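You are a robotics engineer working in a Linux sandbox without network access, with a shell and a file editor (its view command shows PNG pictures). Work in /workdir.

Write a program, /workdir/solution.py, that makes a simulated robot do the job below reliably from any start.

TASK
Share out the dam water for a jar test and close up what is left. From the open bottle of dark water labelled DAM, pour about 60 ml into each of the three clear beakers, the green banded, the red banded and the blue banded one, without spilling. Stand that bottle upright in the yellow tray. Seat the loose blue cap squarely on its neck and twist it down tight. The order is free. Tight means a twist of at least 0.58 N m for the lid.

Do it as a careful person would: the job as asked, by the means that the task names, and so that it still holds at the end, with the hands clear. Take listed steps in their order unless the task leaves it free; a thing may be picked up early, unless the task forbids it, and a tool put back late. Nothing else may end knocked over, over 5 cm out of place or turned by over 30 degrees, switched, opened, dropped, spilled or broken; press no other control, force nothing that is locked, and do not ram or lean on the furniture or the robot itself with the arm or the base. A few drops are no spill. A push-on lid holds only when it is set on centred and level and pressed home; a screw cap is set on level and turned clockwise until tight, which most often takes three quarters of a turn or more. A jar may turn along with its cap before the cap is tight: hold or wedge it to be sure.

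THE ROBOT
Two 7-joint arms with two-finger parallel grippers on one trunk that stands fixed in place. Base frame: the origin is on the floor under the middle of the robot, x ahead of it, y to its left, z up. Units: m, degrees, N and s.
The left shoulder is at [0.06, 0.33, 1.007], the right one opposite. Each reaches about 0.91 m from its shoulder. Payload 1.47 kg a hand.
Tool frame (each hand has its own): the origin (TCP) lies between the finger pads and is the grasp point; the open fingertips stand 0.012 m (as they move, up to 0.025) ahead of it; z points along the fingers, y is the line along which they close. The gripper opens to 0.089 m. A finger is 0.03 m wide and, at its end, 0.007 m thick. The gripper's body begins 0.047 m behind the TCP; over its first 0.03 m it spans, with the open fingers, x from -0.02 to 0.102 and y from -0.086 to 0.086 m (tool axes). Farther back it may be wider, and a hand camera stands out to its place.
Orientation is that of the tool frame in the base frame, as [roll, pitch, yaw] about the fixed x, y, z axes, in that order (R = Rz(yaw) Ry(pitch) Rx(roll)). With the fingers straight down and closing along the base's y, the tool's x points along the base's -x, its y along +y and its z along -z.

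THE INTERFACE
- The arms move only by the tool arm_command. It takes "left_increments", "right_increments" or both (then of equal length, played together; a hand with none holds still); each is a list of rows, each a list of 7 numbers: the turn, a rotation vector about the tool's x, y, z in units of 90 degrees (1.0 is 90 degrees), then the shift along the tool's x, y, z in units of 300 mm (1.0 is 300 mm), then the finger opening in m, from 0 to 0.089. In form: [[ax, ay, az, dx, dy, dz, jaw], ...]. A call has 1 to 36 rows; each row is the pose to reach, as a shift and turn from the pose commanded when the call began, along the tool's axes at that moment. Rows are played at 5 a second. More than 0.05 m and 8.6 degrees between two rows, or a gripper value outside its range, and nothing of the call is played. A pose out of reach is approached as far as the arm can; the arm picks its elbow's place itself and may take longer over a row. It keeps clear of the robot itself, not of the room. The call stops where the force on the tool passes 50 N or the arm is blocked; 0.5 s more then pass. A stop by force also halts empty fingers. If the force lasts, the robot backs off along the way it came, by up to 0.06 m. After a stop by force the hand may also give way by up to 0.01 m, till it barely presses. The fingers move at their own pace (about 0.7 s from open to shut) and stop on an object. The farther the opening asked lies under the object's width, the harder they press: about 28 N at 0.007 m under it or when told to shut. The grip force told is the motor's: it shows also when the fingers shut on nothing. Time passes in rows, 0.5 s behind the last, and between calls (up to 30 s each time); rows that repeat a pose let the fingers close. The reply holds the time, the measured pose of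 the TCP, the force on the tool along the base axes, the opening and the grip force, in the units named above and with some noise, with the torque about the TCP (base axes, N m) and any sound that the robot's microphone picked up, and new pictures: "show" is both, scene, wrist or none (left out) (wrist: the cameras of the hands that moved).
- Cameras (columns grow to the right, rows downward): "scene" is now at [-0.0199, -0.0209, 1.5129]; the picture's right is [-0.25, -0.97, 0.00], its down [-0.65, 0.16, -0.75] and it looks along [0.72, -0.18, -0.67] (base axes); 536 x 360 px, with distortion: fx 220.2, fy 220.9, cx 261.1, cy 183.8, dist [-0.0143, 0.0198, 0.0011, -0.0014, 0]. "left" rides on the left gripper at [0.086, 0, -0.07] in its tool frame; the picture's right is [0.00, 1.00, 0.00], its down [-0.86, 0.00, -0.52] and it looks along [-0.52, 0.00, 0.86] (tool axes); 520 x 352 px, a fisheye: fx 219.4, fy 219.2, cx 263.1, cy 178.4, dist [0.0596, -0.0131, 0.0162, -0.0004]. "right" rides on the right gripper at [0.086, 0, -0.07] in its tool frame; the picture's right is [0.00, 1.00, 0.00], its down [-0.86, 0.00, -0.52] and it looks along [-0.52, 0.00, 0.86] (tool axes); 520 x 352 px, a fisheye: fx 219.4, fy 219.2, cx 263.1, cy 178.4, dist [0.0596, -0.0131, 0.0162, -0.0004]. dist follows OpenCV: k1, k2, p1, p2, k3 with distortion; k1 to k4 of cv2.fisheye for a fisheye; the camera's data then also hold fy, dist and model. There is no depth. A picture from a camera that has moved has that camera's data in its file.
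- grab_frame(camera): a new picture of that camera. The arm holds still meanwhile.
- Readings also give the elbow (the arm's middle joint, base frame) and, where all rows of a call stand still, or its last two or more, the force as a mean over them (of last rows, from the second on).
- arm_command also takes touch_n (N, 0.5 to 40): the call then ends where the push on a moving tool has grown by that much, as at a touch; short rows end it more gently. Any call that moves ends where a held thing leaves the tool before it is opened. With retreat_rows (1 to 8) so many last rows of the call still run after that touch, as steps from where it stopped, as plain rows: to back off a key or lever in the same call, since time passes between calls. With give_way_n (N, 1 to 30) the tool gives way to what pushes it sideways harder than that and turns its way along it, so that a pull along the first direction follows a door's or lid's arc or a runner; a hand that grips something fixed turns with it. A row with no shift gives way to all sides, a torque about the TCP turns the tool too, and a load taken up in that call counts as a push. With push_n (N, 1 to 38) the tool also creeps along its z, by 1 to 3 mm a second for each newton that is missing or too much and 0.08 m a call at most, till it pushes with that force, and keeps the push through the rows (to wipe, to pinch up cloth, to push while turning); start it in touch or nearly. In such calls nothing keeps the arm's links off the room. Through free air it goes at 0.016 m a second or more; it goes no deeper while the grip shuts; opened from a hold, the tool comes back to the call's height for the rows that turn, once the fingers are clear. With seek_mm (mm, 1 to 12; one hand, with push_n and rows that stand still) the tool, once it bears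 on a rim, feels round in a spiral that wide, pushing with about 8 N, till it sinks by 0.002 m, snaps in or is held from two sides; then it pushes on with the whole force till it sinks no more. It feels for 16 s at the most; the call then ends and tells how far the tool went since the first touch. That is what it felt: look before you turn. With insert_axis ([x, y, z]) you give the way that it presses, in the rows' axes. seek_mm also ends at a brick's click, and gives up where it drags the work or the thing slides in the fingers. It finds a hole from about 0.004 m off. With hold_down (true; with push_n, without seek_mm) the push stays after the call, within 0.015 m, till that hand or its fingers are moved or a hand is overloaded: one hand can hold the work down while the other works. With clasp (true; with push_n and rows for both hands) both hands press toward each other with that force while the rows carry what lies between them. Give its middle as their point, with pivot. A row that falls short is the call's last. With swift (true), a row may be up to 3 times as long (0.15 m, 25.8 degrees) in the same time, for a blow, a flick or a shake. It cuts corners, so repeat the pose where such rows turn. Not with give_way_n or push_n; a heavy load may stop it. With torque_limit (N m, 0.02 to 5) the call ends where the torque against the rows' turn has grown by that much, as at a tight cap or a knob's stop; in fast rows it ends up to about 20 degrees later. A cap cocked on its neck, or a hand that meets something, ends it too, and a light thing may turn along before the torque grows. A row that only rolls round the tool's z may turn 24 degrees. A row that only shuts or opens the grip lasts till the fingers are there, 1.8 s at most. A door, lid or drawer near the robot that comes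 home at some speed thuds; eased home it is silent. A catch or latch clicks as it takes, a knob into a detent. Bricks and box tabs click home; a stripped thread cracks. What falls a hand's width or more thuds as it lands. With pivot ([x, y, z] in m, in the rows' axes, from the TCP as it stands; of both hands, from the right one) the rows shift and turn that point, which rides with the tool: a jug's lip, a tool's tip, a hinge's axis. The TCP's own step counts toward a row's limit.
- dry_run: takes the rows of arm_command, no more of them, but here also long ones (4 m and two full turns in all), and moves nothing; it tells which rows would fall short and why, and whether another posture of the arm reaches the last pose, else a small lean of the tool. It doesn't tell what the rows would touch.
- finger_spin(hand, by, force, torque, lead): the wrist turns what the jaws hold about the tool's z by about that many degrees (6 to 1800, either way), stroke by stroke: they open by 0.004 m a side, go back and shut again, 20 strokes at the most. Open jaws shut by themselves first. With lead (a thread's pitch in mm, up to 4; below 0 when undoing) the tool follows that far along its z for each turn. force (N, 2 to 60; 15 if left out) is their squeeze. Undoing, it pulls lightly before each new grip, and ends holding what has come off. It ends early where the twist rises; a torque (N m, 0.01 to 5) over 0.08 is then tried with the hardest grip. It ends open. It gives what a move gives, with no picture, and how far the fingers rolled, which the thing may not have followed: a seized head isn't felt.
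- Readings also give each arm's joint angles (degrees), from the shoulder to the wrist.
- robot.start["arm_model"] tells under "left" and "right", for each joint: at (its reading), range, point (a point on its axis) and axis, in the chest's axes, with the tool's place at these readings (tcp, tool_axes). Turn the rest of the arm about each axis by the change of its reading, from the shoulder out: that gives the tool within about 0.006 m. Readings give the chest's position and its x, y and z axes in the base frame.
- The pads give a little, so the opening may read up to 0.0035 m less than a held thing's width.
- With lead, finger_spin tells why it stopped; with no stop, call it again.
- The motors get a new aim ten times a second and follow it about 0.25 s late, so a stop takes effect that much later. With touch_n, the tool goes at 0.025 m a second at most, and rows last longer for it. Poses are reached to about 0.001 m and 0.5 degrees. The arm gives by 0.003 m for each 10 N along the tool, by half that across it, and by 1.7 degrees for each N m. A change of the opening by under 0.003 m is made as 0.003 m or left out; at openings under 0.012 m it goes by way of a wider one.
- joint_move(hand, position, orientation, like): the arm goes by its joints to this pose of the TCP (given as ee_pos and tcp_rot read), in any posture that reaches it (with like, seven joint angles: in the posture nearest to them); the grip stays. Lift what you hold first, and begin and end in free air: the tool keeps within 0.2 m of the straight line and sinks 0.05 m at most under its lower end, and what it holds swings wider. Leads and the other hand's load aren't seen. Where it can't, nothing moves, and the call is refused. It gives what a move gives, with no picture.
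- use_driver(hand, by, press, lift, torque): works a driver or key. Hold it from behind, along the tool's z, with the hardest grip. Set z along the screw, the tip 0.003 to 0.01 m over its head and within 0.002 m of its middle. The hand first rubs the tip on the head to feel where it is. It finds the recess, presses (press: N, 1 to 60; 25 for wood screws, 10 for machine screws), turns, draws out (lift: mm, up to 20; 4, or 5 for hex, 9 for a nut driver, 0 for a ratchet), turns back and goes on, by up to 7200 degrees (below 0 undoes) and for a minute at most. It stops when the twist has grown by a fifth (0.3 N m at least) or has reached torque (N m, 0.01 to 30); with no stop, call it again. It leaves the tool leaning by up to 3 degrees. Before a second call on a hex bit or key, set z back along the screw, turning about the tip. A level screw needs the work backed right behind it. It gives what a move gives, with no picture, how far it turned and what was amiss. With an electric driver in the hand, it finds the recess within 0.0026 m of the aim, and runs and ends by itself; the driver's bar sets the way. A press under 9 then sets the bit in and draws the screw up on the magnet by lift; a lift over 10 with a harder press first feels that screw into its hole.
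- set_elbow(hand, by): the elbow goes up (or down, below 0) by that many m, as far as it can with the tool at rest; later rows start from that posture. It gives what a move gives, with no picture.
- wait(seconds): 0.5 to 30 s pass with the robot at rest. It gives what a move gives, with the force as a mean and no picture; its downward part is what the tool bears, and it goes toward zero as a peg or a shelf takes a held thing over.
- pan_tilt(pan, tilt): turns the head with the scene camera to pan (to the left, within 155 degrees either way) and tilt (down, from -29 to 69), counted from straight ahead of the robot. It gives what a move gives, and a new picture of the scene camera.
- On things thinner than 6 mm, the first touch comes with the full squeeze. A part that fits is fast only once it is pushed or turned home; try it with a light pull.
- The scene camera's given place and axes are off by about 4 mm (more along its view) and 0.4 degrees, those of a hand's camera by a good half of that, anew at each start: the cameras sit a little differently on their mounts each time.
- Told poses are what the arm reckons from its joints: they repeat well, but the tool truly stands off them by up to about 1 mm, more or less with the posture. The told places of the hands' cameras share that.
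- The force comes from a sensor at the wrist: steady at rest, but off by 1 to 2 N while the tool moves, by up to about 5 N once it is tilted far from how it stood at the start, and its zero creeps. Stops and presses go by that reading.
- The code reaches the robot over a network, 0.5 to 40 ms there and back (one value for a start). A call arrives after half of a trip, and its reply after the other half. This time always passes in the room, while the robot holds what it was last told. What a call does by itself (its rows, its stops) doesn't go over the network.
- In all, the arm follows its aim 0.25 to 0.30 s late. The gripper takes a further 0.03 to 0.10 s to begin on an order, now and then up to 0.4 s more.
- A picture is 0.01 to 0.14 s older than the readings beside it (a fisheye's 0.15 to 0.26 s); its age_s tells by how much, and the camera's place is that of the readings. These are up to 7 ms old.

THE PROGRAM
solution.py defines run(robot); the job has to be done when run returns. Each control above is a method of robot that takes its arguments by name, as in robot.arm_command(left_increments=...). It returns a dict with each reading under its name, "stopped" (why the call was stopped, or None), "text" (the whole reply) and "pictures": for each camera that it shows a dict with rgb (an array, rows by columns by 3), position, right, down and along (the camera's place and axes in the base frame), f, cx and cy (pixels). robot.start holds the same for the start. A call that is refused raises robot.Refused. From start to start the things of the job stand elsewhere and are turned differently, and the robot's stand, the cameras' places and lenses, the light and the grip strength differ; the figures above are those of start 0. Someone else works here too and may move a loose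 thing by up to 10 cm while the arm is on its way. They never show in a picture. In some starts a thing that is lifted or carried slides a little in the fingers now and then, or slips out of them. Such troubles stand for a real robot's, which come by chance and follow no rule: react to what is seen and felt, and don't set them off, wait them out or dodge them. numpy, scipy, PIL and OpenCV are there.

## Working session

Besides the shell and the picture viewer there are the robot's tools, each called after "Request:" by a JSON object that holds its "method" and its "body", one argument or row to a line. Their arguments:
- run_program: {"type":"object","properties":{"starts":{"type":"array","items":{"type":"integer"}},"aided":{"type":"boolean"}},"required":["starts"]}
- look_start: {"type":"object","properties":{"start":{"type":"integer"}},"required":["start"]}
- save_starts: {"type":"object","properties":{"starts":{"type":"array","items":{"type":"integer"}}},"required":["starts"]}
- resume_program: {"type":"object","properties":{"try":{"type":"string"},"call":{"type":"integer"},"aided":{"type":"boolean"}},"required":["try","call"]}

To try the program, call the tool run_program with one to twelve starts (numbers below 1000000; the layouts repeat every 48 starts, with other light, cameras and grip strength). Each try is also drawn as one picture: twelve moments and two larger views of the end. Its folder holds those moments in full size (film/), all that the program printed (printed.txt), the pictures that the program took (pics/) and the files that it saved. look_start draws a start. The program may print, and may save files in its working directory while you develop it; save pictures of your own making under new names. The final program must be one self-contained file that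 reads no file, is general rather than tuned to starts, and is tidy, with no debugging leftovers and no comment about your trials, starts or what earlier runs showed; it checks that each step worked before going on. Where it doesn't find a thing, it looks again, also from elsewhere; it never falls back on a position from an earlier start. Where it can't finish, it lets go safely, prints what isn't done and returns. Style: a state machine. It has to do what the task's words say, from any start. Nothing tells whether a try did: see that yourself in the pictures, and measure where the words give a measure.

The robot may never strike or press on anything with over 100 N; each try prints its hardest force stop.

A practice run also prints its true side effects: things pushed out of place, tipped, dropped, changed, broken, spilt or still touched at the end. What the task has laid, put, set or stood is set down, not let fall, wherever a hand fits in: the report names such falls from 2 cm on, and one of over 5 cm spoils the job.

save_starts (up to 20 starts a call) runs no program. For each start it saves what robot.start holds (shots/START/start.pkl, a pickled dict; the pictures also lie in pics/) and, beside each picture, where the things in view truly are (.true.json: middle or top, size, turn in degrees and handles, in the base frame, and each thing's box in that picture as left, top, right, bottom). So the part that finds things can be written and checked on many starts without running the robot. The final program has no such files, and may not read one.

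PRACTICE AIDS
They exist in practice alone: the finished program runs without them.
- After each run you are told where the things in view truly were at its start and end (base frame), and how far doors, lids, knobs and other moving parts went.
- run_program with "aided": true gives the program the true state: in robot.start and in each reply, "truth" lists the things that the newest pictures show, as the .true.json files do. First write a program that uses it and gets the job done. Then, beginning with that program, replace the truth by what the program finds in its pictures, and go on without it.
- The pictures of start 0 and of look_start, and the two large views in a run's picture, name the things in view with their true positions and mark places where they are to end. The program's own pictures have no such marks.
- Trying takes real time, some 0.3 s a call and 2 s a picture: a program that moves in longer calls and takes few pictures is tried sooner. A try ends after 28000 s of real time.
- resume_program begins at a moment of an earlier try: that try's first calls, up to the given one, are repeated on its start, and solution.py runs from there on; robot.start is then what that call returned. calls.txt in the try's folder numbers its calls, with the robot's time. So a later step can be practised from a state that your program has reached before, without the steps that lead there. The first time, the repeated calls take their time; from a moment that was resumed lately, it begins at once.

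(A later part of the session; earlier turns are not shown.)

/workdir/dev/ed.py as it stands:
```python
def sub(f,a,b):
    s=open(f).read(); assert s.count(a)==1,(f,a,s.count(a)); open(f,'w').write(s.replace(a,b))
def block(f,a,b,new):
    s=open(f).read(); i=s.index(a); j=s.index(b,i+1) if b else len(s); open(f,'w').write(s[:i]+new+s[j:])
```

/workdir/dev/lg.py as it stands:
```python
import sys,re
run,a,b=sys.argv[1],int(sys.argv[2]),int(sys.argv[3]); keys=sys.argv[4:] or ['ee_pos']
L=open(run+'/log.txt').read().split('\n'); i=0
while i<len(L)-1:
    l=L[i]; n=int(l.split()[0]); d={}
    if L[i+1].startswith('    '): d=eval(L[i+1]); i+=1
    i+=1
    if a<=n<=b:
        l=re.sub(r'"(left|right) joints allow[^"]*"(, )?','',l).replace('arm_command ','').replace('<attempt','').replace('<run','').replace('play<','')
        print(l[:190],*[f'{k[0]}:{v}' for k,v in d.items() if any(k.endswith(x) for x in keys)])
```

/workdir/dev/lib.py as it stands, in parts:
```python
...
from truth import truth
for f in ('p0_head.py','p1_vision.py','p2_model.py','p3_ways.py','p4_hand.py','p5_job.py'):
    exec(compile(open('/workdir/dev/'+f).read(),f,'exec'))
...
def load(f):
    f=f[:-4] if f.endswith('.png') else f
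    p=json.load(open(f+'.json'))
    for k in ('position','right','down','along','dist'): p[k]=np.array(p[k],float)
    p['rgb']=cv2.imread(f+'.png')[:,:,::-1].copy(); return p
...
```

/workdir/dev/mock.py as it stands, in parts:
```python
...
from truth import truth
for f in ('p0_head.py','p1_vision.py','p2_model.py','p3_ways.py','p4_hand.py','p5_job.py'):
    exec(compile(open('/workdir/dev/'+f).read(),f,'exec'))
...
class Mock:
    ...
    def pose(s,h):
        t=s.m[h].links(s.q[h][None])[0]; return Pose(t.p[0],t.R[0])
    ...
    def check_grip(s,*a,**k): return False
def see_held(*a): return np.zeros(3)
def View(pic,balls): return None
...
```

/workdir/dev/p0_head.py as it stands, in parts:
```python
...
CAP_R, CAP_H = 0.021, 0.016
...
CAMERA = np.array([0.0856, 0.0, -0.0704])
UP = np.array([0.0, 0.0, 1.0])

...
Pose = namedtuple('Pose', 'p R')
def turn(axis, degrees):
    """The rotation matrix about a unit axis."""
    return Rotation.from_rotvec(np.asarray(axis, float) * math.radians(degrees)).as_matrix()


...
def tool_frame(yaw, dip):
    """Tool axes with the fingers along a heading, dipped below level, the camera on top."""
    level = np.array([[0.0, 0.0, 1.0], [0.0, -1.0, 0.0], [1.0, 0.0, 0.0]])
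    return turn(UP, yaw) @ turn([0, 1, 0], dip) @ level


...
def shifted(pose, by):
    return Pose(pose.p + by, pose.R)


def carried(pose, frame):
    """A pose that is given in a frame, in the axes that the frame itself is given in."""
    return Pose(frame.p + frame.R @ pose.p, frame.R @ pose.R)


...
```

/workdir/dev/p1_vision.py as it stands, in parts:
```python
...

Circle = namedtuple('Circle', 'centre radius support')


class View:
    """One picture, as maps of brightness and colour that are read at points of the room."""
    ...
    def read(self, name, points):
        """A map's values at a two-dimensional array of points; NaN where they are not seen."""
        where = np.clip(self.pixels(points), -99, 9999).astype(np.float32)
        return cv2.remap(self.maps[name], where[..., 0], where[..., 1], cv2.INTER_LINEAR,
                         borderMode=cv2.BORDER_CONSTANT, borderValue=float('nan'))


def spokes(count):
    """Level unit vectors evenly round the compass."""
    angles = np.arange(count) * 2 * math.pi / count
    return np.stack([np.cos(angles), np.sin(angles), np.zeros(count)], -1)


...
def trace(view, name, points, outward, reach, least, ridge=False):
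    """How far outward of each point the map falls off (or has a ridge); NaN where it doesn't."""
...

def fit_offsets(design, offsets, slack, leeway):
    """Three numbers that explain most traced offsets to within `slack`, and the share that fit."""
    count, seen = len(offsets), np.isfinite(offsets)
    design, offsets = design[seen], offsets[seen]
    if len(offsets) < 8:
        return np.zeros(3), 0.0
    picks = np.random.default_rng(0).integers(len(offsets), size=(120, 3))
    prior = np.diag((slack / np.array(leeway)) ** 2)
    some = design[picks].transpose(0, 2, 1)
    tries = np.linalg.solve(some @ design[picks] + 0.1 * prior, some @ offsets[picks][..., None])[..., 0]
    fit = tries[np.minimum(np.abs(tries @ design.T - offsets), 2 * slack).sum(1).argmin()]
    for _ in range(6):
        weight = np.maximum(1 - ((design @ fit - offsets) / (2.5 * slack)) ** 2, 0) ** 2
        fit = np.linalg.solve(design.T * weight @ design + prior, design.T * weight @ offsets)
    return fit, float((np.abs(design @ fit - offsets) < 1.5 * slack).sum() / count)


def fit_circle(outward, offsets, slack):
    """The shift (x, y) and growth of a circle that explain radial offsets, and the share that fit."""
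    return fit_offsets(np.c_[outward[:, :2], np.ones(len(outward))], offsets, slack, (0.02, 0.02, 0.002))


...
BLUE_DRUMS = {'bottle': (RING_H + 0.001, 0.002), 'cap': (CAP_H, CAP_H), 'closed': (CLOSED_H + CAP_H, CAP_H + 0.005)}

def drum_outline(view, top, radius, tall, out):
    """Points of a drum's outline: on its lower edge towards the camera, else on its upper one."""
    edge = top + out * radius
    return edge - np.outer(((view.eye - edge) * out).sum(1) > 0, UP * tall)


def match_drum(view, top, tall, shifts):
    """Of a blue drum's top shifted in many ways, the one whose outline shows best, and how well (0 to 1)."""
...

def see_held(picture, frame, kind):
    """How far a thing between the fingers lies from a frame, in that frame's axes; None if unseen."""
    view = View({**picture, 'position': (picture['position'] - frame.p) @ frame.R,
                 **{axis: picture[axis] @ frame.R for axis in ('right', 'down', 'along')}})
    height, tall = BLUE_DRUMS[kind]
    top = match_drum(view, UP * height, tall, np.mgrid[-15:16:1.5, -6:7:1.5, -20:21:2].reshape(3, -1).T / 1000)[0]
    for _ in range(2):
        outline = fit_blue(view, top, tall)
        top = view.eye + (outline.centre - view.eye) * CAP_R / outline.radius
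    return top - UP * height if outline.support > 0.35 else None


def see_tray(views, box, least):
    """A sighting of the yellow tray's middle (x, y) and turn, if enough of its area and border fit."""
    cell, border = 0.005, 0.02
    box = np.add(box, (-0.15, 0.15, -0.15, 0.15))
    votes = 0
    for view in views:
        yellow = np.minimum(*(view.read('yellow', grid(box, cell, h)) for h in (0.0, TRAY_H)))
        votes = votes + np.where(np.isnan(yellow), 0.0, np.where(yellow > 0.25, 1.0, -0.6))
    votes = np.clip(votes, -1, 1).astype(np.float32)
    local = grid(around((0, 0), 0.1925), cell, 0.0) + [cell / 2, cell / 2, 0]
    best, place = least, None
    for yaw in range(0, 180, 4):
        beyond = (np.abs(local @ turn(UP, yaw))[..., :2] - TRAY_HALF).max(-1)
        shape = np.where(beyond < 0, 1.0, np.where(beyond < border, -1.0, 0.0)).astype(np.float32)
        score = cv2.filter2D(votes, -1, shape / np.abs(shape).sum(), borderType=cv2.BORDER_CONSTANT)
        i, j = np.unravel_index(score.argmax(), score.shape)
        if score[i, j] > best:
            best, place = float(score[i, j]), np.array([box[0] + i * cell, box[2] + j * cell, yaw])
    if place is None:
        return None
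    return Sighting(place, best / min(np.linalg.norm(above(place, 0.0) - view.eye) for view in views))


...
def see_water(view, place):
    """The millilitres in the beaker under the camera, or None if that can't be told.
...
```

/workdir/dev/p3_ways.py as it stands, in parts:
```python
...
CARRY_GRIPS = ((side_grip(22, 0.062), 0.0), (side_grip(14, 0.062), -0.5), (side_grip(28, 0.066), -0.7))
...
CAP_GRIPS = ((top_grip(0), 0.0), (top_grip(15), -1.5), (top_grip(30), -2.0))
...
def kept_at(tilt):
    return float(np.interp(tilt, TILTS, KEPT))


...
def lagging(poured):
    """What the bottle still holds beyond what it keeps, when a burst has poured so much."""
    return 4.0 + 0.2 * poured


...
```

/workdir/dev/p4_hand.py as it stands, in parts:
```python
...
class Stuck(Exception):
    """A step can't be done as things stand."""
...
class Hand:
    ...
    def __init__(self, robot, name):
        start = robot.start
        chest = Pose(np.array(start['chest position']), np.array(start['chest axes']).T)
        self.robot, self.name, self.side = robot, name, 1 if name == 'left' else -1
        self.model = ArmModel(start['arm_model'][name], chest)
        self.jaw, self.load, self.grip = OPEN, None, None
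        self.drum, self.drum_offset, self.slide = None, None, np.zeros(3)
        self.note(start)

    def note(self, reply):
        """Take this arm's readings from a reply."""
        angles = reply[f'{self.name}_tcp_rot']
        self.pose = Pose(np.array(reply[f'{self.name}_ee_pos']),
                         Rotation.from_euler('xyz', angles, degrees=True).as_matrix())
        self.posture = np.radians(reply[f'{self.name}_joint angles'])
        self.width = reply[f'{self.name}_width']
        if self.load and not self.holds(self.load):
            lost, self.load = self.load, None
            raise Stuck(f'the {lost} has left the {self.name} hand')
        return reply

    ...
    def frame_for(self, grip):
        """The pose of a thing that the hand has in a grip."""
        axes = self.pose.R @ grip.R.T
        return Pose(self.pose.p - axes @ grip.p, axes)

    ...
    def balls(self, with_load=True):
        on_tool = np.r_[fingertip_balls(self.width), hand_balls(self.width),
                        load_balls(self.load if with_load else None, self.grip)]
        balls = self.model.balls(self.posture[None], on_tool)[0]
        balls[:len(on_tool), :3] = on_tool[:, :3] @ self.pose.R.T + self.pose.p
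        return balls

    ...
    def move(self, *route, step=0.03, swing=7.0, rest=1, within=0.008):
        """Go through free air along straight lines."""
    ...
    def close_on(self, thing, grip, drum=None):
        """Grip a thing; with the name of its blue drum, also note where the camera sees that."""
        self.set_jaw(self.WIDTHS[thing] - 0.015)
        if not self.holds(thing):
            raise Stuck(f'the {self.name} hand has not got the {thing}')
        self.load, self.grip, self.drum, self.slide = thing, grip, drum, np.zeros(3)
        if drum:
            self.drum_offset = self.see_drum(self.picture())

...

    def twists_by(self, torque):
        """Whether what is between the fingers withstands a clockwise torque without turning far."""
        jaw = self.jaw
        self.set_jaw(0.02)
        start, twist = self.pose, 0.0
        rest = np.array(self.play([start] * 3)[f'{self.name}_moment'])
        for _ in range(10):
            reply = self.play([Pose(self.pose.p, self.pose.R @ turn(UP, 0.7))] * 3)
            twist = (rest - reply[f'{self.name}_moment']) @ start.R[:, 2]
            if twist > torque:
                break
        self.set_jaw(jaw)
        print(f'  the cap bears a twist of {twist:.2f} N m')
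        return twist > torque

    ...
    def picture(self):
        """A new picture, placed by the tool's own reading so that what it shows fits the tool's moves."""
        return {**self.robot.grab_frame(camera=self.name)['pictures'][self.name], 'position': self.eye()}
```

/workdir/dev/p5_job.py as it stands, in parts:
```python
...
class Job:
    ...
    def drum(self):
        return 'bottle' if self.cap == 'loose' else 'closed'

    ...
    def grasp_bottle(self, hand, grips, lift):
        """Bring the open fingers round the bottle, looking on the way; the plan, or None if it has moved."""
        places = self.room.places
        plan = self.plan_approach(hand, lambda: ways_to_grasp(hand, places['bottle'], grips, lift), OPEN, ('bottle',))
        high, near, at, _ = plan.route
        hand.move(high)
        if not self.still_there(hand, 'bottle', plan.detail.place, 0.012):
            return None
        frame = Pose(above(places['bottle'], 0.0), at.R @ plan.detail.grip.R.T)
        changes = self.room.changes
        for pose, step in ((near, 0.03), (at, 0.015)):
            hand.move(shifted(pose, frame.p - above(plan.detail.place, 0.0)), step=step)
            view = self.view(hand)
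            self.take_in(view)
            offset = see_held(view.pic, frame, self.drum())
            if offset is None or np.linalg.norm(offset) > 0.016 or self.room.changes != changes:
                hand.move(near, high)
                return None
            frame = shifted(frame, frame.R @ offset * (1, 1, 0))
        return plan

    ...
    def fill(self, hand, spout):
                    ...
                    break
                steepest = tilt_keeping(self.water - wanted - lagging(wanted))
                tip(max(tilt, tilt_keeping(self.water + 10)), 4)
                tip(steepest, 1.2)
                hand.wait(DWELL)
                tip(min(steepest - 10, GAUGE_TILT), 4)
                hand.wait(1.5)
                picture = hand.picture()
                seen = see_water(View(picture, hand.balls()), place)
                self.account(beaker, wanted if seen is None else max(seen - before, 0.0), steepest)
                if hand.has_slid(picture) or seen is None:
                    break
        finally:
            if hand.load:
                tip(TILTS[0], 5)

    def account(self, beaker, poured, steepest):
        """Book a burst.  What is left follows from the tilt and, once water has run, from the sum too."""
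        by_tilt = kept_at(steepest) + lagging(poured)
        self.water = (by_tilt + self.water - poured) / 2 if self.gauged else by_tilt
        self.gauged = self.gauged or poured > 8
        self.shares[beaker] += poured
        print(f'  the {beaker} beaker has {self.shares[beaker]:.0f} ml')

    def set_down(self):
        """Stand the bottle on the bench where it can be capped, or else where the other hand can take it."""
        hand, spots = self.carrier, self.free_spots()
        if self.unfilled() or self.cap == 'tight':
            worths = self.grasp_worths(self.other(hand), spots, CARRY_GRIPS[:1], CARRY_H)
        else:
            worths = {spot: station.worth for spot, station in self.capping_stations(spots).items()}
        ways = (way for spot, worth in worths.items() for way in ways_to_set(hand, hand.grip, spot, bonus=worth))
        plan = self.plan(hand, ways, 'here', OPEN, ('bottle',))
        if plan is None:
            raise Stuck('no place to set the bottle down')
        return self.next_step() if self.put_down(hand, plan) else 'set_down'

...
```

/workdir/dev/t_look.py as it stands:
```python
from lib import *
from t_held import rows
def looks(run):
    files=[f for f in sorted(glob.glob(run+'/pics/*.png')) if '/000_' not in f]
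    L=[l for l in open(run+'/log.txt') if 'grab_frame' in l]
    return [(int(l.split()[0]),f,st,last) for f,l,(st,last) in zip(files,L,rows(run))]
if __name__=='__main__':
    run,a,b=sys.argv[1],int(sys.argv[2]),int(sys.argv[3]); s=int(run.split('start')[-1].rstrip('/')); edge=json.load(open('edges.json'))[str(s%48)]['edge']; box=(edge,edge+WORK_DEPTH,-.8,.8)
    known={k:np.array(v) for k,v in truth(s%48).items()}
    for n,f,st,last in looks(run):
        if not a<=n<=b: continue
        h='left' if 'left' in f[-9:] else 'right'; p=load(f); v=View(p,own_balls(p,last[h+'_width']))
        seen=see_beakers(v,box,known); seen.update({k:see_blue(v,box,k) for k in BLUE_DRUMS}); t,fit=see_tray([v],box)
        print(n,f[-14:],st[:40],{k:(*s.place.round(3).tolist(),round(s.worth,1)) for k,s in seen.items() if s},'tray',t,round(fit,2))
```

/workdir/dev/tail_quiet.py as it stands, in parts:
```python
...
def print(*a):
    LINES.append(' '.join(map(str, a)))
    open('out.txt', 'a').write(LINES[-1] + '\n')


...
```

View /tmp/m.png

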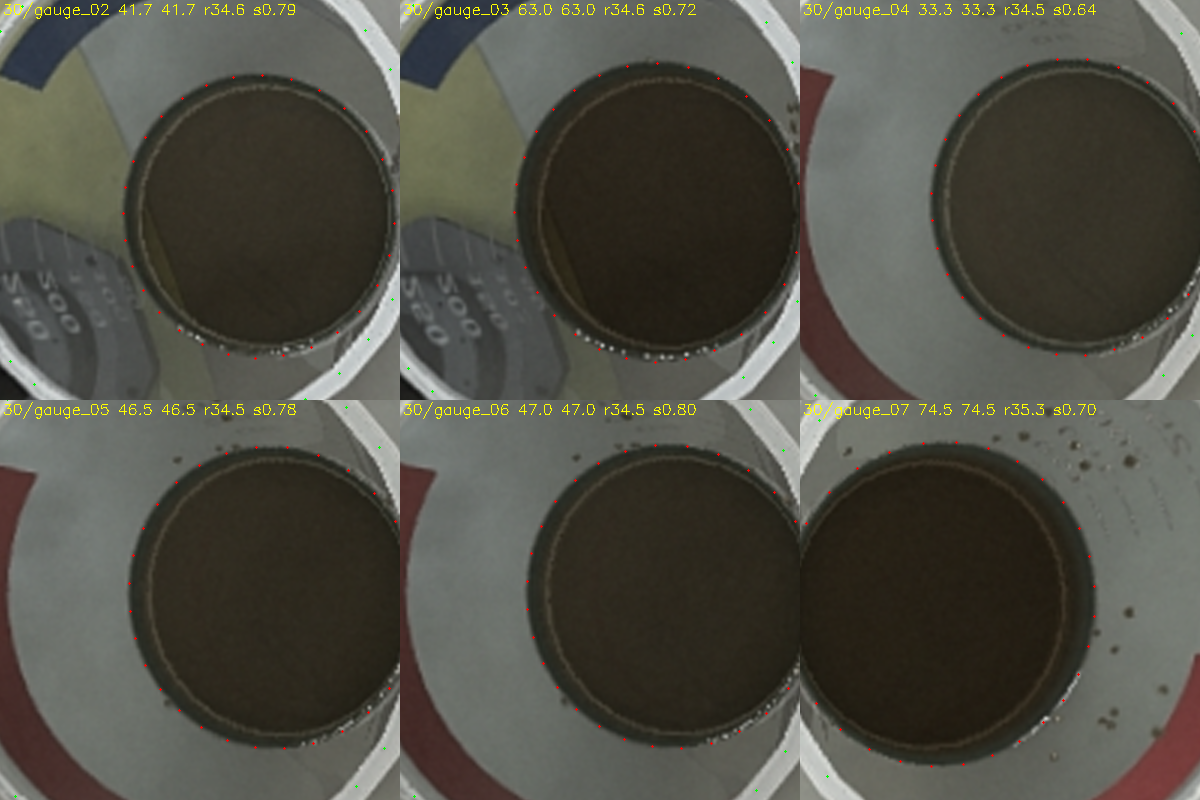

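```bash
cd /workdir/dev && cat t_held.py | head -20; cat > t_slide.py <<'E'
from lib import *
from t_look import looks
run=sys.argv[1]; sel=[int(x) for x in sys.argv[2:]]; ims=[]
for n,f,st,last in looks(run):
    h='left' if 'left' in f[-9:] else 'right'
    if not .05<last[h+'_width']<.06: continue
    p=load(f); pose=Pose(np.array(last[h+'_ee_pos']),Rotation.from_euler('xyz',last[h+'_tcp_rot'],degrees=True).as_matrix()); p['position']=pose.p+pose.R@CAMERA
    g=CARRY_GRIPS[0][0]; ax=pose.R@g.R.T; off=see_held(p,Pose(pose.p-ax@g.p,ax),'bottle')
    if not sel: print(n,st[:24],None if off is None else (off*1e3).round(1), 'tilt %.0f'%math.degrees(math.acos(min(1,ax[2,2]))))
    if n in sel: im=cv2.imread(f)[40:,100:420].copy(); cv2.putText(im,str(n),(4,16),0,.6,(0,255,255)); ims.append(cv2.resize(im,None,fx=1.2,fy=1.2))
if sel: cv2.imwrite('/tmp/m.png',np.hstack(ims))
E
python3 t_slide.py ../runs/023_start1030 | head -42
```

```text
from lib import *
import re
def rows(run):
    L=open(run+'/log.txt').read().split('\n'); out=[]; last={}
    for a,b in zip(L[::2],L[1::2]):
        if 'grab_frame' in a: out.append((a.split()[2],last))
        elif 'ee_pos' in b: last=eval(b)
    return out
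if __name__=='__main__':
    run=sys.argv[1]; files=[f for f in sorted(glob.glob(run+'/pics/*.png')) if '/000_' not in f]; R=rows(run); print(len(files),len(R))
    for f,(st,last) in zip(files,R):
        h='left' if 'left' in f[-9:] else 'right'; w=last[h+'_width']
        if w>.06: continue
        p=load(f); t=tool_of(p); kind='cap' if w<.05 else ('closed' if 'tray' in st or len(sys.argv)>2 and f[-14:]>sys.argv[2] else 'bottle')
        grip=CAP_GRIPS[0][0] if kind=='cap' else CARRY_GRIPS[0][0]
        o=see_held(p,frame_of(p,grip),kind)
        print(f[-13:],kind,st[8:50].ljust(42),w,None if o is None else (o*1000).round(1),'pose diff',((t.p-last[h+'_ee_pos'])*1000).round(1))
16 picture<close_on<take_bo [-1.7 -1.5 -0.8] tilt 0
18 picture<view<look<take_b [-1.8 -1.5 -0.8] tilt 0
23 picture<view<look<still_ [-7.  -1.3 -6. ] tilt 30
29 picture<view<look<still_ [-8.6 -1.3 -9.4] tilt 30
35 picture<view<look<still_ [-11.8  -1.3 -13.8] tilt 30
40 picture<view<look<put_do [-11.9  -1.2 -14.4] tilt 0
42 picture<view<look<put_do [-14.1  -1.3 -18.5] tilt 0
46 picture<view<look<put_do [-14.1  -1.4 -18.6] tilt 0
68 picture<close_on<take_bo [-0.9 -1.7  0.2] tilt 0
70 picture<view<look<take_b [-0.9 -1.6  0.2] tilt 0
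75 picture<view<look<still_ [-0.8 -1.6  0.1] tilt 30
82 picture<fill<pour<attemp [-0.8 -1.7  0.1] tilt 56
88 picture<fill<pour<attemp [-0.8 -1.7  0. ] tilt 63
94 picture<view<look<still_ [-0.8 -1.6  0. ] tilt 30
101 picture<fill<pour<attemp [-0.8 -1.5  0.1] tilt 68
107 picture<fill<pour<attemp [-0.8 -1.5  0.1] tilt 70
112 picture<view<look<still_ [-0.8 -1.5  0.1] tilt 30
119 picture<fill<pour<attemp [-1.6 -1.3 -1.3] tilt 74
124 picture<view<look<still_ [-5.6 -1.2 -5.5] tilt 30
128 picture<view<look<still_ [-5.5 -1.2 -5.5] tilt 30
135 picture<fill<pour<attemp [-5.6 -1.3 -6.3] tilt 74
141 picture<fill<pour<attemp [-8.  -1.2 -7.6] tilt 74
146 picture<view<look<still_ [-9.5 -1.2 -9.5] tilt 30
151 picture<view<look<put_do [-9.5 -1.3 -9.5] tilt 0
173 picture<close_on<take_bo [-2.4 -1.3 -0.2] tilt 0
175 picture<view<look<take_b [-4.2 -1.3 -0.4] tilt 0
178 picture<view<look<still_ [-4.2 -1.3 -0.4] tilt 30
185 picture<fill<pour<attemp [-5.3 -1.3 -0.5] tilt 74
190 picture<view<look<put_do [-6.1 -1.3 -0.6] tilt 0
193 picture<view<look<put_do [-6.2 -1.3 -0.7] tilt 0
271 picture<close_on<take_bo [ 1.  -1.6 17.9] tilt 0
273 picture<view<look<take_b [ 1.  -1.6 17.9] tilt 0
276 picture<view<look<put_do [ 0.2 -1.6 17.7] tilt 0
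278 picture<view<look<put_do [ 0.1 -1.8 17.8] tilt 0
```

```bash
cd /workdir/dev && python3 t_slide.py ../runs/023_start1030 18 46 151 193; python3 lg.py ../runs/023_start1030 47 49 left_ee_pos right_ee_pos left_ft_force right_ft_force| cut -c1-60,190-330; python3 lg.py ../runs/023_start1030 152 154 left_ee_pos right_ee_pos | cut -c1-40,190-330
```

```text
47 move<put_down<recover t=62.7 [] l:[0.3803, 0.5801, 1.2001
48 feel<put_down<recover t=69.2 ["stopped in row 30 (right ho l:[0.3802, 0.58, 1.2001] l:[0.0, 0.5, 0.3] r:[0.605, -0.4057, 0.9636] r:[0.8, -0.4, -0.2]
49 set_jaw<let_go<put_down t=70.8 [] l:[0.3802, 0.5801, 1.20
152 move<put_down<recover t=235.1 [] l:[
153 feel<put_down<recover t=241.9 ["stop  l:[0.3799, 0.5802, 1.2002] r:[0.6016, -0.1863, 0.9527]
154 set_jaw<let_go<put_down t=243.5 [] l
```

View /tmp/m.png

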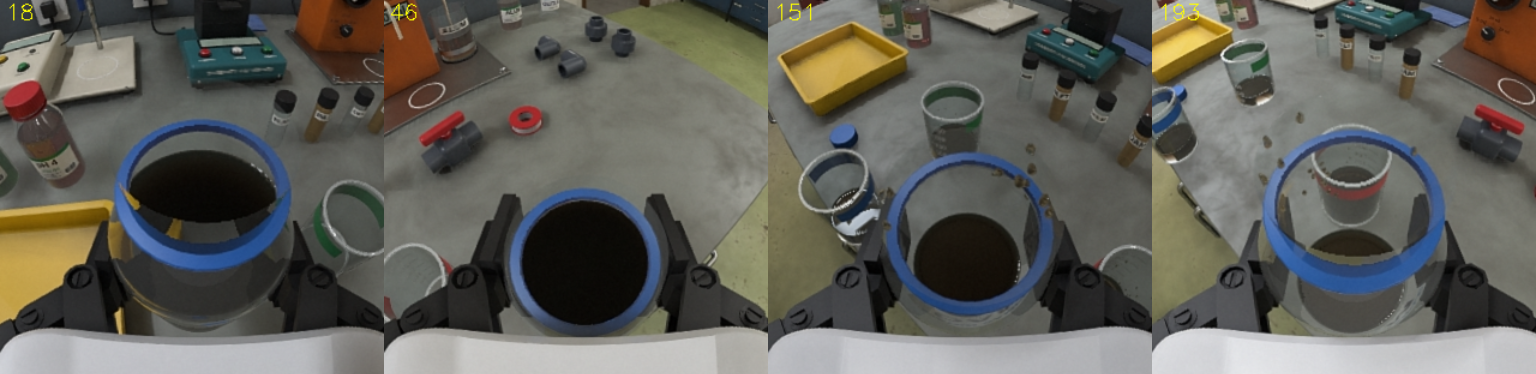

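```bash
cd /workdir/dev && cp p1_vision.py /tmp/p1_old.py && python3 - <<'E'
from ed import *
block('p1_vision.py','def fit_offsets','def fit_circle','''def fit_offsets(design, offsets, slack, leeway):
    """Numbers, each with its leeway, that explain most traced offsets to within `slack`; the share that fit."""
    count, seen = len(offsets), np.isfinite(offsets)
    design, offsets = design[seen], offsets[seen]
    if len(offsets) < 8:
        return np.zeros(len(leeway)), 0.0
    picks = np.random.default_rng(0).integers(len(offsets), size=(120, len(leeway)))
    prior = np.diag((slack / np.array(leeway)) ** 2)
    some = design[picks].transpose(0, 2, 1)
    tries = np.linalg.solve(some @ design[picks] + 0.1 * prior, some @ offsets[picks][..., None])[..., 0]
    fit = tries[np.minimum(np.abs(tries @ design.T - offsets), 2 * slack).sum(1).argmin()]
    for _ in range(6):
        weight = np.maximum(1 - ((design @ fit - offsets) / (2.5 * slack)) ** 2, 0) ** 2
        fit = np.linalg.solve(design.T * weight @ design + prior, design.T * weight @ offsets)
    return fit, float((np.abs(design @ fit - offsets) < 1.5 * slack).sum() / count)


''')
sub('p1_vision.py','''def drum_outline(view, top, radius, tall, out):''','''def drum_outline(view, top, radius, tall, out, axis=UP):''')
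sub('p1_vision.py','''.sum(1) > 0, UP * tall)''','''.sum(1) > 0, axis * tall)''')
block('p1_vision.py','def see_held','def see_tray','''def see_held(picture, frame, kind, may_tip=True):
    """How a thing between the fingers lies in a frame: the shift of its blue top, and its pitch; None if unseen."""
    view = View({**picture, 'position': (picture['position'] - frame.p) @ frame.R,
                 **{axis: picture[axis] @ frame.R for axis in ('right', 'down', 'along')}})
    height, tall = BLUE_DRUMS[kind]
    top = match_drum(view, UP * height, tall, np.mgrid[-15:16:1.5, -6:7:1.5, -20:21:2].reshape(3, -1).T / 1000)[0]
    pitch = 0.0
    for reach in (0.003, 0.002, 0.0012, 0.0012):
        axes = turn(LEFT, pitch)
        out, axis = spokes(96) @ axes.T, axes[:, 2]
        edge = drum_outline(view, top, CAP_R, tall, out, axis)
        sight = edge - view.eye
        by_shift = out - np.outer((out * sight).sum(1) / (sight @ axis), axis)
        by_pitch = (by_shift * np.cross(LEFT, edge - top)).sum(1) * math.radians(1)
        fit, support = fit_offsets(np.c_[by_shift, by_pitch], trace(view, 'blue edge', edge, out, reach, 0.02),
                                   0.0003, (0.02, 0.02, 0.02, 10 if may_tip else 0.01))
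        top, pitch = top + fit[:3], pitch + fit[3]
    return Lie(top - UP * height, pitch) if support > 0.35 else None


''')
sub('p1_vision.py',"Circle = namedtuple('Circle', 'centre radius support')\n","Circle = namedtuple('Circle', 'centre radius support')\nLie = namedtuple('Lie', 'shift pitch')\n")
sub('p0_head.py',"UP = np.array([0.0, 0.0, 1.0])","LEFT, UP = np.array([0.0, 1.0, 0.0]), np.array([0.0, 0.0, 1.0])")
sub('p0_head.py',"turn([0, 1, 0], dip)","turn(LEFT, dip)")
E
cat > t_slide.py <<'E'
from lib import *
from t_look import looks
for run in sys.argv[1:]:
  print('\n==',run[-10:],end=''); closed=min([int(a.split()[0]) for a in open(run+'/log.txt') if 'let_go<seat_cap' in a]+[10**9]); ref=None
  for n,f,st,last in looks(run):
    h='left' if 'left' in f[-9:] else 'right'; w=last[h+'_width']
    if w>.06 or (w>.05 and 'come_over' in st): continue
    p=load(f); pose=Pose(np.array(last[h+'_ee_pos']),Rotation.from_euler('xyz',last[h+'_tcp_rot'],degrees=True).as_matrix()); p['position']=pose.p+pose.R@CAMERA
    kind='cap' if w<.05 else 'closed' if n>closed else 'bottle'
    g=(CAP_GRIPS if w<.05 else CARRY_GRIPS)[0][0]; ax=pose.R@g.R.T; o=see_held(p,Pose(pose.p-ax@g.p,ax),kind)
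    if o is None: print(' None',end=''); continue
    v=np.r_[o.shift[::2]*1e3,o.pitch]
    if 'close_on' in st: ref=v; print('\n',n,kind,v.round(1),':',end='')
    else: print(' (%.1f %.1f %.1f)'%tuple(v-ref),end='')
E
python3 t_slide.py ../runs/023_start{1030,1049,1008,1047,1040,1094} ../runs/022_start1032
```

```text
== _start1030
 16 bottle [-1.7 -0.6  0.5] : (-0.0 0.0 0.1) (-5.4 -6.2 -4.4) (-7.1 -9.5 -6.8) (-10.5 -14.6 -9.0) (-10.5 -14.5 -8.8) (-12.8 -19.1 -8.4) (-12.8 -19.1 -8.2)
 68 bottle [-0.8  0.1 -0.1] : (-0.0 0.0 0.0) (0.0 0.0 0.2) (0.0 0.0 0.4) (0.0 -0.0 0.3) (0.1 0.0 0.6) (-0.0 0.1 0.6) (0.1 0.1 0.4) (0.1 -0.0 0.1) (-0.7 -2.0 -1.8) (-4.8 -7.0 -5.3) (-4.7 -6.9 -5.5) (-4.8 -6.8 -5.2) (-7.3 -7.6 -8.1) (-8.9 -9.2 -10.1) (-8.9 -9.3 -10.3)
 173 bottle [-2.4 -0.2  0.2] : (-1.7 -0.4 -0.8) (-1.7 -0.5 -1.1) (-2.9 -0.7 -1.4) (-3.8 -0.8 -1.5) (-3.8 -0.8 -1.5)
 210 cap [-0.9 -8.2 16.4] : (-1.2 0.7 -1.5) (-0.2 0.8 -0.4) (-0.6 0.2 0.1) (0.1 0.5 -1.7)
 271 closed [ 0.1 -0.9 -0.9] : (-0.1 -0.0 -0.3) (-1.1 -0.1 -0.2) (-1.0 -0.1 -0.1)
== _start1049
 16 bottle [-1.5 -3.6  0.6] : (-0.1 -0.0 0.1) (-0.8 -1.0 -0.0) (-0.7 -1.0 -0.0) (-0.7 -1.0 0.0) (-2.1 -1.4 -0.6) (-2.1 -1.4 -0.9) (-2.1 -1.4 -0.4) (-2.0 -1.4 -0.5) (-7.9 -6.2 -5.9) (-10.4 -10.6 -6.3) (-10.3 -10.6 -6.7) (-10.2 -10.6 -6.5)
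 98 bottle [-1.9 -6.   0.3] : (-0.0 -0.1 -0.0) (-0.0 -0.0 -0.0) (0.1 -0.0 0.5) (0.2 -0.0 0.4) (-0.4 -0.2 0.0) (-4.5 -4.0 -2.5) (-4.5 -4.0 -2.6)
 143 cap [ -5.4 -11.4  15.7] : (-0.1 0.2 -1.3) (-1.1 -0.5 -3.0) (8.6 2.1 21.1)
 205 closed [-1.5 -6.4 -1.4] : (0.0 0.0 0.2) (0.1 0.1 0.3) (-5.0 -4.4 -1.4) (-5.0 -4.4 -1.4)
== _start1008
 16 bottle [-2.  -1.6  0.3] : (0.0 0.0 0.1) (-0.0 0.0 0.1) (-0.0 -0.0 0.2) (0.0 -0.0 0.3) (-0.1 0.0 0.4) (-0.0 0.0 0.2) (-0.0 0.0 0.0) (-0.0 0.0 0.3) (-3.8 -3.0 -2.5) (-3.8 -2.9 -2.6) (-3.8 -3.0 -2.6) (-3.8 -3.1 -2.4) (-6.7 -6.4 -4.4) (-6.7 -6.4 -4.3)
 108 cap [-1.8 -6.6  0.1] : (0.1 -0.5 0.8) (-0.0 -0.7 1.4) (8.4 3.1 11.3)
 168 closed [-1.1 -2.  -1. ] : (-4.0 -4.9 -1.5) (-3.9 -4.8 -1.4) (-4.0 -4.8 -1.6)
== _start1047
 16 bottle [-0.7  2.7  0.7] : (-0.1 0.0 0.0) (-0.4 -0.5 0.1) (-0.3 -0.5 0.3) (-0.2 -0.6 0.3) (-0.3 -0.6 0.2) (-0.2 -0.5 0.0) (-0.2 -0.6 -0.1) (-0.2 -0.6 0.0) (-0.2 -0.5 -0.0) (0.2 -0.6 0.2) (0.3 -0.6 -0.1) (0.3 -0.5 0.0) (0.3 -0.4 0.1)
 107 cap [-1.8 -5.6 27.6] : (-2.8 -1.8 -16.0) (-0.2 -4.9 1.6) (0.6 -4.5 -0.0)
 176 closed [-0.1  3.2 -0.6] : (-0.1 0.0 -0.4) (-1.8 -0.1 -0.2) (-1.8 -0.1 0.2)
== _start1040
 16 bottle [-1.8 -1.1  0.8] : (0.1 0.0 -0.2) (0.0 0.1 -0.2) (0.0 0.2 -0.1) (0.1 0.1 -0.3) (0.3 -0.1 -0.2) (0.3 -0.1 -0.2) (0.4 -0.1 -0.1) (0.4 -0.2 -0.1) (-0.1 -0.0 -0.0) (-0.1 -0.1 -0.4) (0.0 -0.1 -0.6) (0.0 -0.1 -0.1)
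 101 cap [-2.9 -1.9  1.1] : (-0.9 -1.1 1.5) (-0.7 -0.3 -0.8) (7.9 2.5 10.1)
 161 closed [-1.1 -1.4 -1.4] : (-0.0 0.0 0.1) (0.1 -0.0 0.3)
== _start1094
 16 bottle [-1.1  2.2  0.7] : (-0.0 0.0 0.1) (-0.1 0.0 0.1) (-0.1 -0.0 0.0) (-0.2 0.0 0.3) (0.1 0.2 -0.0) (0.2 0.2 -0.0) (0.2 0.3 -0.0) (0.1 0.1 0.1) (0.1 0.2 0.4) (0.1 0.2 0.4) (0.2 0.2 0.0)
 96 cap [-0.7  1.8  1.1] : (-0.2 0.2 0.4) (0.3 0.5 -1.0) (8.6 3.7 8.0)
 156 closed [-1.3  2.2 -1. ] : (-0.0 -0.0 -0.1) (-0.0 0.1 -0.1) (0.0 0.1 0.1)
== _start1032
 16 bottle [-2.  -1.6  0.3] : (-0.0 0.0 -0.0) (-0.0 0.1 0.1) (0.0 0.0 0.1) (-0.1 0.0 0.0) (-0.0 0.0 -0.1) (-2.4 -2.0 -2.2) (-2.5 -2.1 -2.1)
 67 bottle [-1.8  2.4  0.6] : (-0.0 0.0 0.1) (-0.7 -0.6 -0.6) (-0.7 -0.6 -0.4) (-0.8 -0.7 -0.2) (-0.7 -0.5 -0.5) (-1.3 -0.6 -0.6) (-1.3 -0.6 -0.5) (-2.0 -0.7 -0.9) (-2.0 -0.7 -1.0)
 130 cap [-2.  -7.1  2.8] : (-2.3 11.8 -0.1) (-1.4 12.3 -2.4) (-1.5 12.6 -2.7)
 190 closed [-1.3 -1.6 -1.2] : (0.1 -0.0 0.2) (0.1 -0.1 0.3) (0.2 0.0 0.5)
```

```bash
cd /workdir/dev && python3 - <<'E'
from ed import *
sub('p4_hand.py',"        self.drum, self.drum_offset, self.slide = None, None, np.zeros(3)\n","        self.first_grip = self.drum = self.lie = None\n")
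block('p4_hand.py','        self.load, self.grip, self.drum, self.slide = thing','    def twists_by','''        self.load, self.grip, self.first_grip, self.drum = thing, grip, grip, drum
        if drum:
            self.lie = self.see_drum(self.picture())

    def see_drum(self, picture):
        lie = see_held(picture, self.frame_for(self.grip), self.drum, may_tip=self.load == 'bottle')
        if lie is None:
            raise Stuck(f'the {self.load} is not seen between the fingers')
        return lie

    def has_slid(self, picture):
        """Whether a carried thing has slid or tipped in the fingers; if so, the grip is brought up to date."""
        if not (self.load and self.drum):
            return False
        lie, top = self.see_drum(picture), UP * BLUE_DRUMS[self.drum][0]
        slide, pitch = (lie.shift - self.lie.shift) * (1, 0, 1), lie.pitch - self.lie.pitch
        sight = top - self.grip.p - self.grip.R @ CAMERA
        in_depth = sight * (slide @ sight) / (sight @ sight)
        if np.linalg.norm(slide - 0.7 * in_depth) < 0.0015:
            return False
        print(f'  the {self.load} has slid by {1000 * np.linalg.norm(slide):.0f} mm')
        back = turn(LEFT, -pitch)
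        self.grip = carried(self.grip, Pose(top - back @ (top + slide), back))
        return True

    def check_grip(self):
        if np.linalg.norm(self.grip.p - self.first_grip.p) > 0.012:
            raise Stuck(f'the {self.load} has slid too far and has to be gripped anew')

''')
sub('p5_job.py','''            offset = see_held(view.pic, frame, self.drum())
            if offset is None or np.linalg.norm(offset) > 0.016 or self.room.changes != changes:
                hand.move(near, high)
                return None
            frame = shifted(frame, frame.R @ offset * (1, 1, 0))''','''            lie = see_held(view.pic, frame, self.drum())
            if lie is None or np.linalg.norm(lie.shift) > 0.016 or self.room.changes != changes:
                hand.move(near, high)
                return None
            frame = shifted(frame, frame.R @ lie.shift * (1, 1, 0))''')
sub('p1_vision.py','def see_held(picture, frame, kind, may_tip=True):','def see_held(picture, frame, kind, may_tip=False):')
sub('p5_job.py','''                seen = see_water(View(picture, hand.balls()), place)
                self.account(beaker, wanted if seen is None else max(seen - before, 0.0), steepest)
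                if hand.has_slid(picture) or seen is None:
                    break''','''                seen = see_water(View(picture, hand.balls()), place)
                poured = wanted if seen is None else max(seen - before, 0.0)
                self.shares[beaker] += poured
                self.water -= poured
                print(f'  the {beaker} beaker has {self.shares[beaker]:.0f} ml')
                if hand.has_slid(picture) or seen is None:
                    break
                self.learn(poured, steepest)''')
block('p5_job.py','    def account(self','    def set_down','''    def learn(self, poured, steepest):
        """What is left in the bottle follows from a burst's tilt and, once water has run, from the sum too."""
        by_tilt = kept_at(steepest) + lagging(poured)
        self.water = (by_tilt + self.water) / 2 if self.gauged else by_tilt
        self.gauged = self.gauged or poured > 8

''')
sub('mock.py',"def see_held(*a): return np.zeros(3)","def see_held(*a,**k): return Lie(np.zeros(3),0.)")
E
cat > t_cmp.py <<'E'
from lib import *
from t_look import looks
import re
src=open('/tmp/p1_old.py').read(); G=dict(globals()); exec(src[src.index('def see_held'):src.index('def see_tray')],G); old=G['see_held']
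for run in sys.argv[1:]:
  print('\n',run[-4:],end=''); closed=min([int(a.split()[0]) for a in open(run+'/log.txt') if 'let_go<seat_cap' in a]+[10**9]); ref=None
  for n,f,st,last in looks(run):
    h='left' if 'left' in f[-9:] else 'right'; w=last[h+'_width']
    if w>.05: continue
    p=load(f); pose=Pose(np.array(last[h+'_ee_pos']),Rotation.from_euler('xyz',last[h+'_tcp_rot'],degrees=True).as_matrix()); p['position']=pose.p+pose.R@CAMERA
    if 'close_on' in st: g=min((g for g,_ in CAP_GRIPS),key=lambda g:abs(g.R[2,2]-pose.R[2,2]))
    ax=pose.R@g.R.T; F=Pose(pose.p-ax@g.p,ax); o=see_held(p,F,'cap'); q=old(p,F,'cap')
    v=np.r_[o.shift[::2],q[::2]]*1e3
    if 'close_on' in st: ref=v; print(' lean %.0f'%(90+math.degrees(math.asin(g.R[2,2]*.99999))),v.round(1),':',end='')
    else: print(' (%.1f %.1f|%.1f %.1f)'%tuple(v-ref),end='')
E
python3 t_cmp.py ../runs/023_start* ../runs/022_start*
```

```text
 1006 lean 0 [-3.8 -2.8 -3.7 -2.8] : (0.0 0.1|-0.2 -0.1) (0.2 -0.1|0.1 -0.2) (-1.1 -0.8|-0.8 -0.6)
 1008 lean 0 [-1.8 -6.5 -1.6 -6.4] : (0.1 -0.3|0.1 -0.3) (0.1 -0.2|0.0 -0.2) (-0.9 -0.8|-0.9 -0.8)
 1021 lean 0 [ 0.4 -4.   0.4 -4. ] : (-0.3 -0.3|-0.3 -0.3) (-0.6 -0.1|-0.5 -0.1) (-1.7 -1.3|-2.1 -1.6)
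 1030 lean 15 [-0.6 -4.3 -0.6 -4.4] : (-1.1 0.2|-1.1 0.2) (-0.3 0.7|-0.3 0.7) (-0.6 0.1|-0.6 0.2) (-1.1 -0.5|-1.1 -0.4)
 1040 lean 0 [-2.7 -1.5 -2.8 -1.5] : (-0.6 -0.4|-0.6 -0.4) (-0.8 -0.6|-0.9 -0.6) (-1.7 -1.4|-1.9 -1.6)
 1044 lean 15 [-0.4  0.  -0.5  0. ] : (0.1 0.3|0.1 0.3) (0.1 -0.0|0.1 -0.0) (0.5 0.6|0.5 0.7) (0.7 0.8|0.5 0.6)
 1047 lean 30 [-1.1  1.6 -1.1  1.6] : (1.1 -4.8|1.5 -3.8) (1.8 -4.8|1.8 -4.8) (2.6 -3.9|2.6 -3.9)
 1049 lean 15 [-4.  -8.7 -4.  -8.7] : (0.0 0.0|0.0 0.0) (-0.5 -1.1|-0.5 -1.0) (4.8 6.5|0.1 -0.2)
 1051 lean 15 [-1.5 -2.7 -1.5 -2.7] : (-1.1 0.5|-1.1 0.5) (-1.3 -0.2|-1.3 -0.2) (-1.2 0.1|-0.6 0.9)
 1053 lean 0 [-4.7 -8.6 -4.6 -8.6] : (-0.2 -0.2|-0.3 -0.2) (-0.6 -0.5|-0.6 -0.5) (-1.5 -1.3|-1.9 -1.6)
 1081 lean 0 [-2.3 -6.  -2.4 -6. ] : (-0.6 -0.6|-0.7 -0.6) (-1.1 -1.4|-1.0 -1.3) (-2.1 -2.4|-2.6 -2.7)
 1094 lean 0 [-0.5  2.3 -0.5  2.3] : (-0.2 0.3|-0.2 0.2) (0.1 0.0|0.1 0.1) (-0.3 -0.1|0.1 0.1)
 1019 lean 0 [-5.4 -6.2 -5.3 -6.1] : (-0.0 -0.1|-0.1 -0.2) (-0.2 -0.2|-0.2 -0.2) (-0.9 -1.1|-0.5 -0.8)
 1032 lean 0 [-1.7 -6.3 -1.8 -6.3] : (-2.5 11.3|-2.4 11.3) (-1.6 11.6|-1.6 11.6) (-1.8 11.8|-1.2 12.1)
 1035 lean 0 [-4.7 -1.5 -4.7 -1.5] : (0.2 0.3|0.1 0.2) (-2.1 -2.0|-2.2 -2.1) (-1.7 -1.9|-1.2 -1.6)
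 1041 lean 0 [-3.9 -5.5 -3.9 -5.5] : (-0.0 -0.0|-0.0 -0.1) (-0.1 0.1|-0.1 0.1) (-0.3 -0.1|-0.1 0.0)
```

```bash
cd /workdir/dev && sed -i 's/for reach in (0.003, 0.002, 0.0012, 0.0012):/for reach in (0.0022, 0.0015, 0.0015, 0.0012):/' p1_vision.py && python3 t_cmp.py ../runs/023_start* ../runs/022_start* | awk '{print $1,$3,$(NF-2),$(NF-1),$NF}' | tr '\n' ';'; sed -i "s/o=see_held(p,Pose(pose.p-ax@g.p,ax),kind)/o=see_held(p,Pose(pose.p-ax@g.p,ax),kind,True)/; s/if w>.06 or/if w<.05 or w>.06 or/" t_slide.py; python3 t_slide.py ../runs/023_start{1030,1049}; python3 lg.py ../runs/023_start1047 139 162 left_ee_pos right_ee_pos | grep -v "grab_frame\|twists_by t" | cut -c1-200
```

```text
== _start1030
 16 bottle [-1.7 -0.6  0.5] : (-0.0 0.0 0.1) (-5.4 -6.2 -4.4) (-7.1 -9.5 -6.8) (-10.5 -14.6 -9.0) (-10.5 -14.5 -8.8) (-12.8 -19.1 -8.4) (-12.8 -19.1 -8.2)
 68 bottle [-0.8  0.1 -0.1] : (-0.0 0.0 0.0) (0.0 0.0 0.2) (0.0 0.0 0.4) (0.0 -0.0 0.3) (0.1 0.0 0.6) (-0.0 0.1 0.6) (0.1 0.1 0.4) (0.1 -0.0 0.1) (-0.7 -2.0 -1.8) (-4.8 -7.0 -5.3) (-4.7 -6.9 -5.5) (-4.8 -6.8 -5.1) (-7.3 -7.6 -8.1) (-8.9 -9.2 -10.1) (-8.9 -9.3 -10.3)
 173 bottle [-2.4 -0.2  0.2] : (-1.7 -0.4 -0.8) (-1.7 -0.5 -1.1) (-2.9 -0.7 -1.4) (-3.8 -0.8 -1.5) (-3.8 -0.8 -1.5)
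 271 closed [ 0.1 -0.9 -0.9] : (-0.1 -0.0 -0.3) (-1.1 -0.1 -0.2) (-1.0 -0.1 -0.1)
== _start1049
 16 bottle [-1.5 -3.6  0.6] : (-0.1 -0.0 0.1) (-0.8 -1.0 -0.0) (-0.7 -1.0 -0.0) (-0.7 -1.0 0.0) (-2.1 -1.4 -0.6) (-2.1 -1.4 -0.9) (-2.1 -1.4 -0.4) (-2.0 -1.4 -0.5) (-7.9 -6.2 -5.9) (-10.4 -10.6 -6.3) (-10.3 -10.6 -6.7) (-10.2 -10.6 -6.5)
 98 bottle [-1.9 -6.   0.3] : (-0.0 -0.1 -0.0) (-0.0 -0.0 -0.0) (0.1 -0.0 0.5) (0.2 -0.0 0.4) (-0.4 -0.2 0.0) (-4.5 -4.0 -2.5) (-4.5 -4.0 -2.6)
 205 closed [-1.5 -6.4 -1.4] : (0.0 0.0 0.2) (0.1 0.1 0.3) (-5.0 -4.4 -1.4) (-5.0 -4.4 -1.4)139 finger_spin spin<spin<tighten t=242.6 ['fingers rolled: 205.0', 'strokes: 3', 'stopped: the twist at the wrist rose to the torque asked for'] l:[0.7083, -0.2215, 0.9281] r:[0.7074, -0.2246, 1.0267
140 finger_spin spin<spin<tighten t=254.8 ['fingers rolled: 10.0', 'strokes: 2', 'stopped: the twist at the wrist rose to the torque asked for'] l:[0.7084, -0.2213, 0.9281] r:[0.7067, -0.2235, 1.027]
141 set_jaw<twists_by<tighten t=256.3 [] l:[0.7078, -0.2216, 0.9281] r:[0.7072, -0.2239, 1.0274]
142 twists_by<tighten t=257.5 [] l:[0.7079, -0.2216, 0.9281] r:[0.7072, -0.2239, 1.0274]
143 twists_by<tighten t=258.6 [] l:[0.7078, -0.2214, 0.9282] r:[0.7071, -0.2237, 1.0274]
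144 twists_by<tighten t=259.7 [] l:[0.7077, -0.2209, 0.9284] r:[0.7071, -0.2234, 1.0274]
145 twists_by<tighten t=260.9 [] l:[0.7072, -0.221, 0.9284] r:[0.7068, -0.2235, 1.0274]
146 twists_by<tighten t=262.0 [] l:[0.7068, -0.2205, 0.9284] r:[0.7066, -0.2232, 1.0273]
147 set_jaw<twists_by<tighten t=263.4 [] l:[0.7082, -0.2212, 0.9283] r:[0.7066, -0.2232, 1.0273]
148 set_jaw<let_go<tighten t=264.5 [] l:[0.7082, -0.2212, 0.9283] r:[0.7066, -0.2232, 1.0273]
149 move<tighten t=268.6 ['right hand out of reach, approached as far as the arm can: row 12 (row 12: joint 7 at its end (1 is at the shoulder); short by 0.003 m and 3.0 degrees)', ] l:[0.7082, -0.221
150 set_jaw<let_go<back_off t=270.5 [] l:[0.7082, -0.2213, 0.9283] r:[0.705, -0.2256, 1.0491]
151 move<back_off<recover t=271.2 ['right hand out of reach, approached as far as the arm can: row 1 (row 1: joint 7 at its end (1 is at the shoulder); short by 0.016 m and 0.0 degrees)', ] l:[0.7081,
152 move<back_off<recover t=272.8 [] l:[0.7082, -0.2213, 0.9283] r:[0.6352, -0.297, 1.1095]
153 set_jaw<let_go<recover t=274.3 [] l:[0.7082, -0.2212, 0.9283] r:[0.6352, -0.2965, 1.1095]
154 set_jaw<let_go<back_off t=275.5 [] l:[0.7082, -0.2212, 0.9283] r:[0.6352, -0.2965, 1.1095]
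155 move<back_off<recover t=276.6 [] l:[0.7048, -0.1815, 0.9317] r:[0.6353, -0.2964, 1.1096]
156 move<back_off<recover t=278.3 [] l:[0.6823, -0.1624, 1.0498] r:[0.6353, -0.2965, 1.1096]
157 move<back_off<recover t=280.1 [] l:[0.6272, -0.0594, 1.1102] r:[0.6353, -0.2964, 1.1096]
158 joint_move swing<park<recover t=285.3 [] l:[0.6271, -0.0593, 1.1103] r:[0.3798, -0.5799, 1.2007]
159 joint_move swing<park<recover t=288.2 [] l:[0.3804, 0.5798, 1.2] r:[0.38, -0.5801, 1.2003]
160 joint_move swing<survey t=290.8 [] l:[0.3805, 0.5799, 1.1998] r:[0.4701, -0.2797, 1.1799]
161 joint_move swing<survey t=294.1 [] l:[0.4707, 0.28, 1.1802] r:[0.4701, -0.2801, 1.18]awk: cmd. line:1: (FILENAME=- FNR=1) fatal: attempt to access field -2
```

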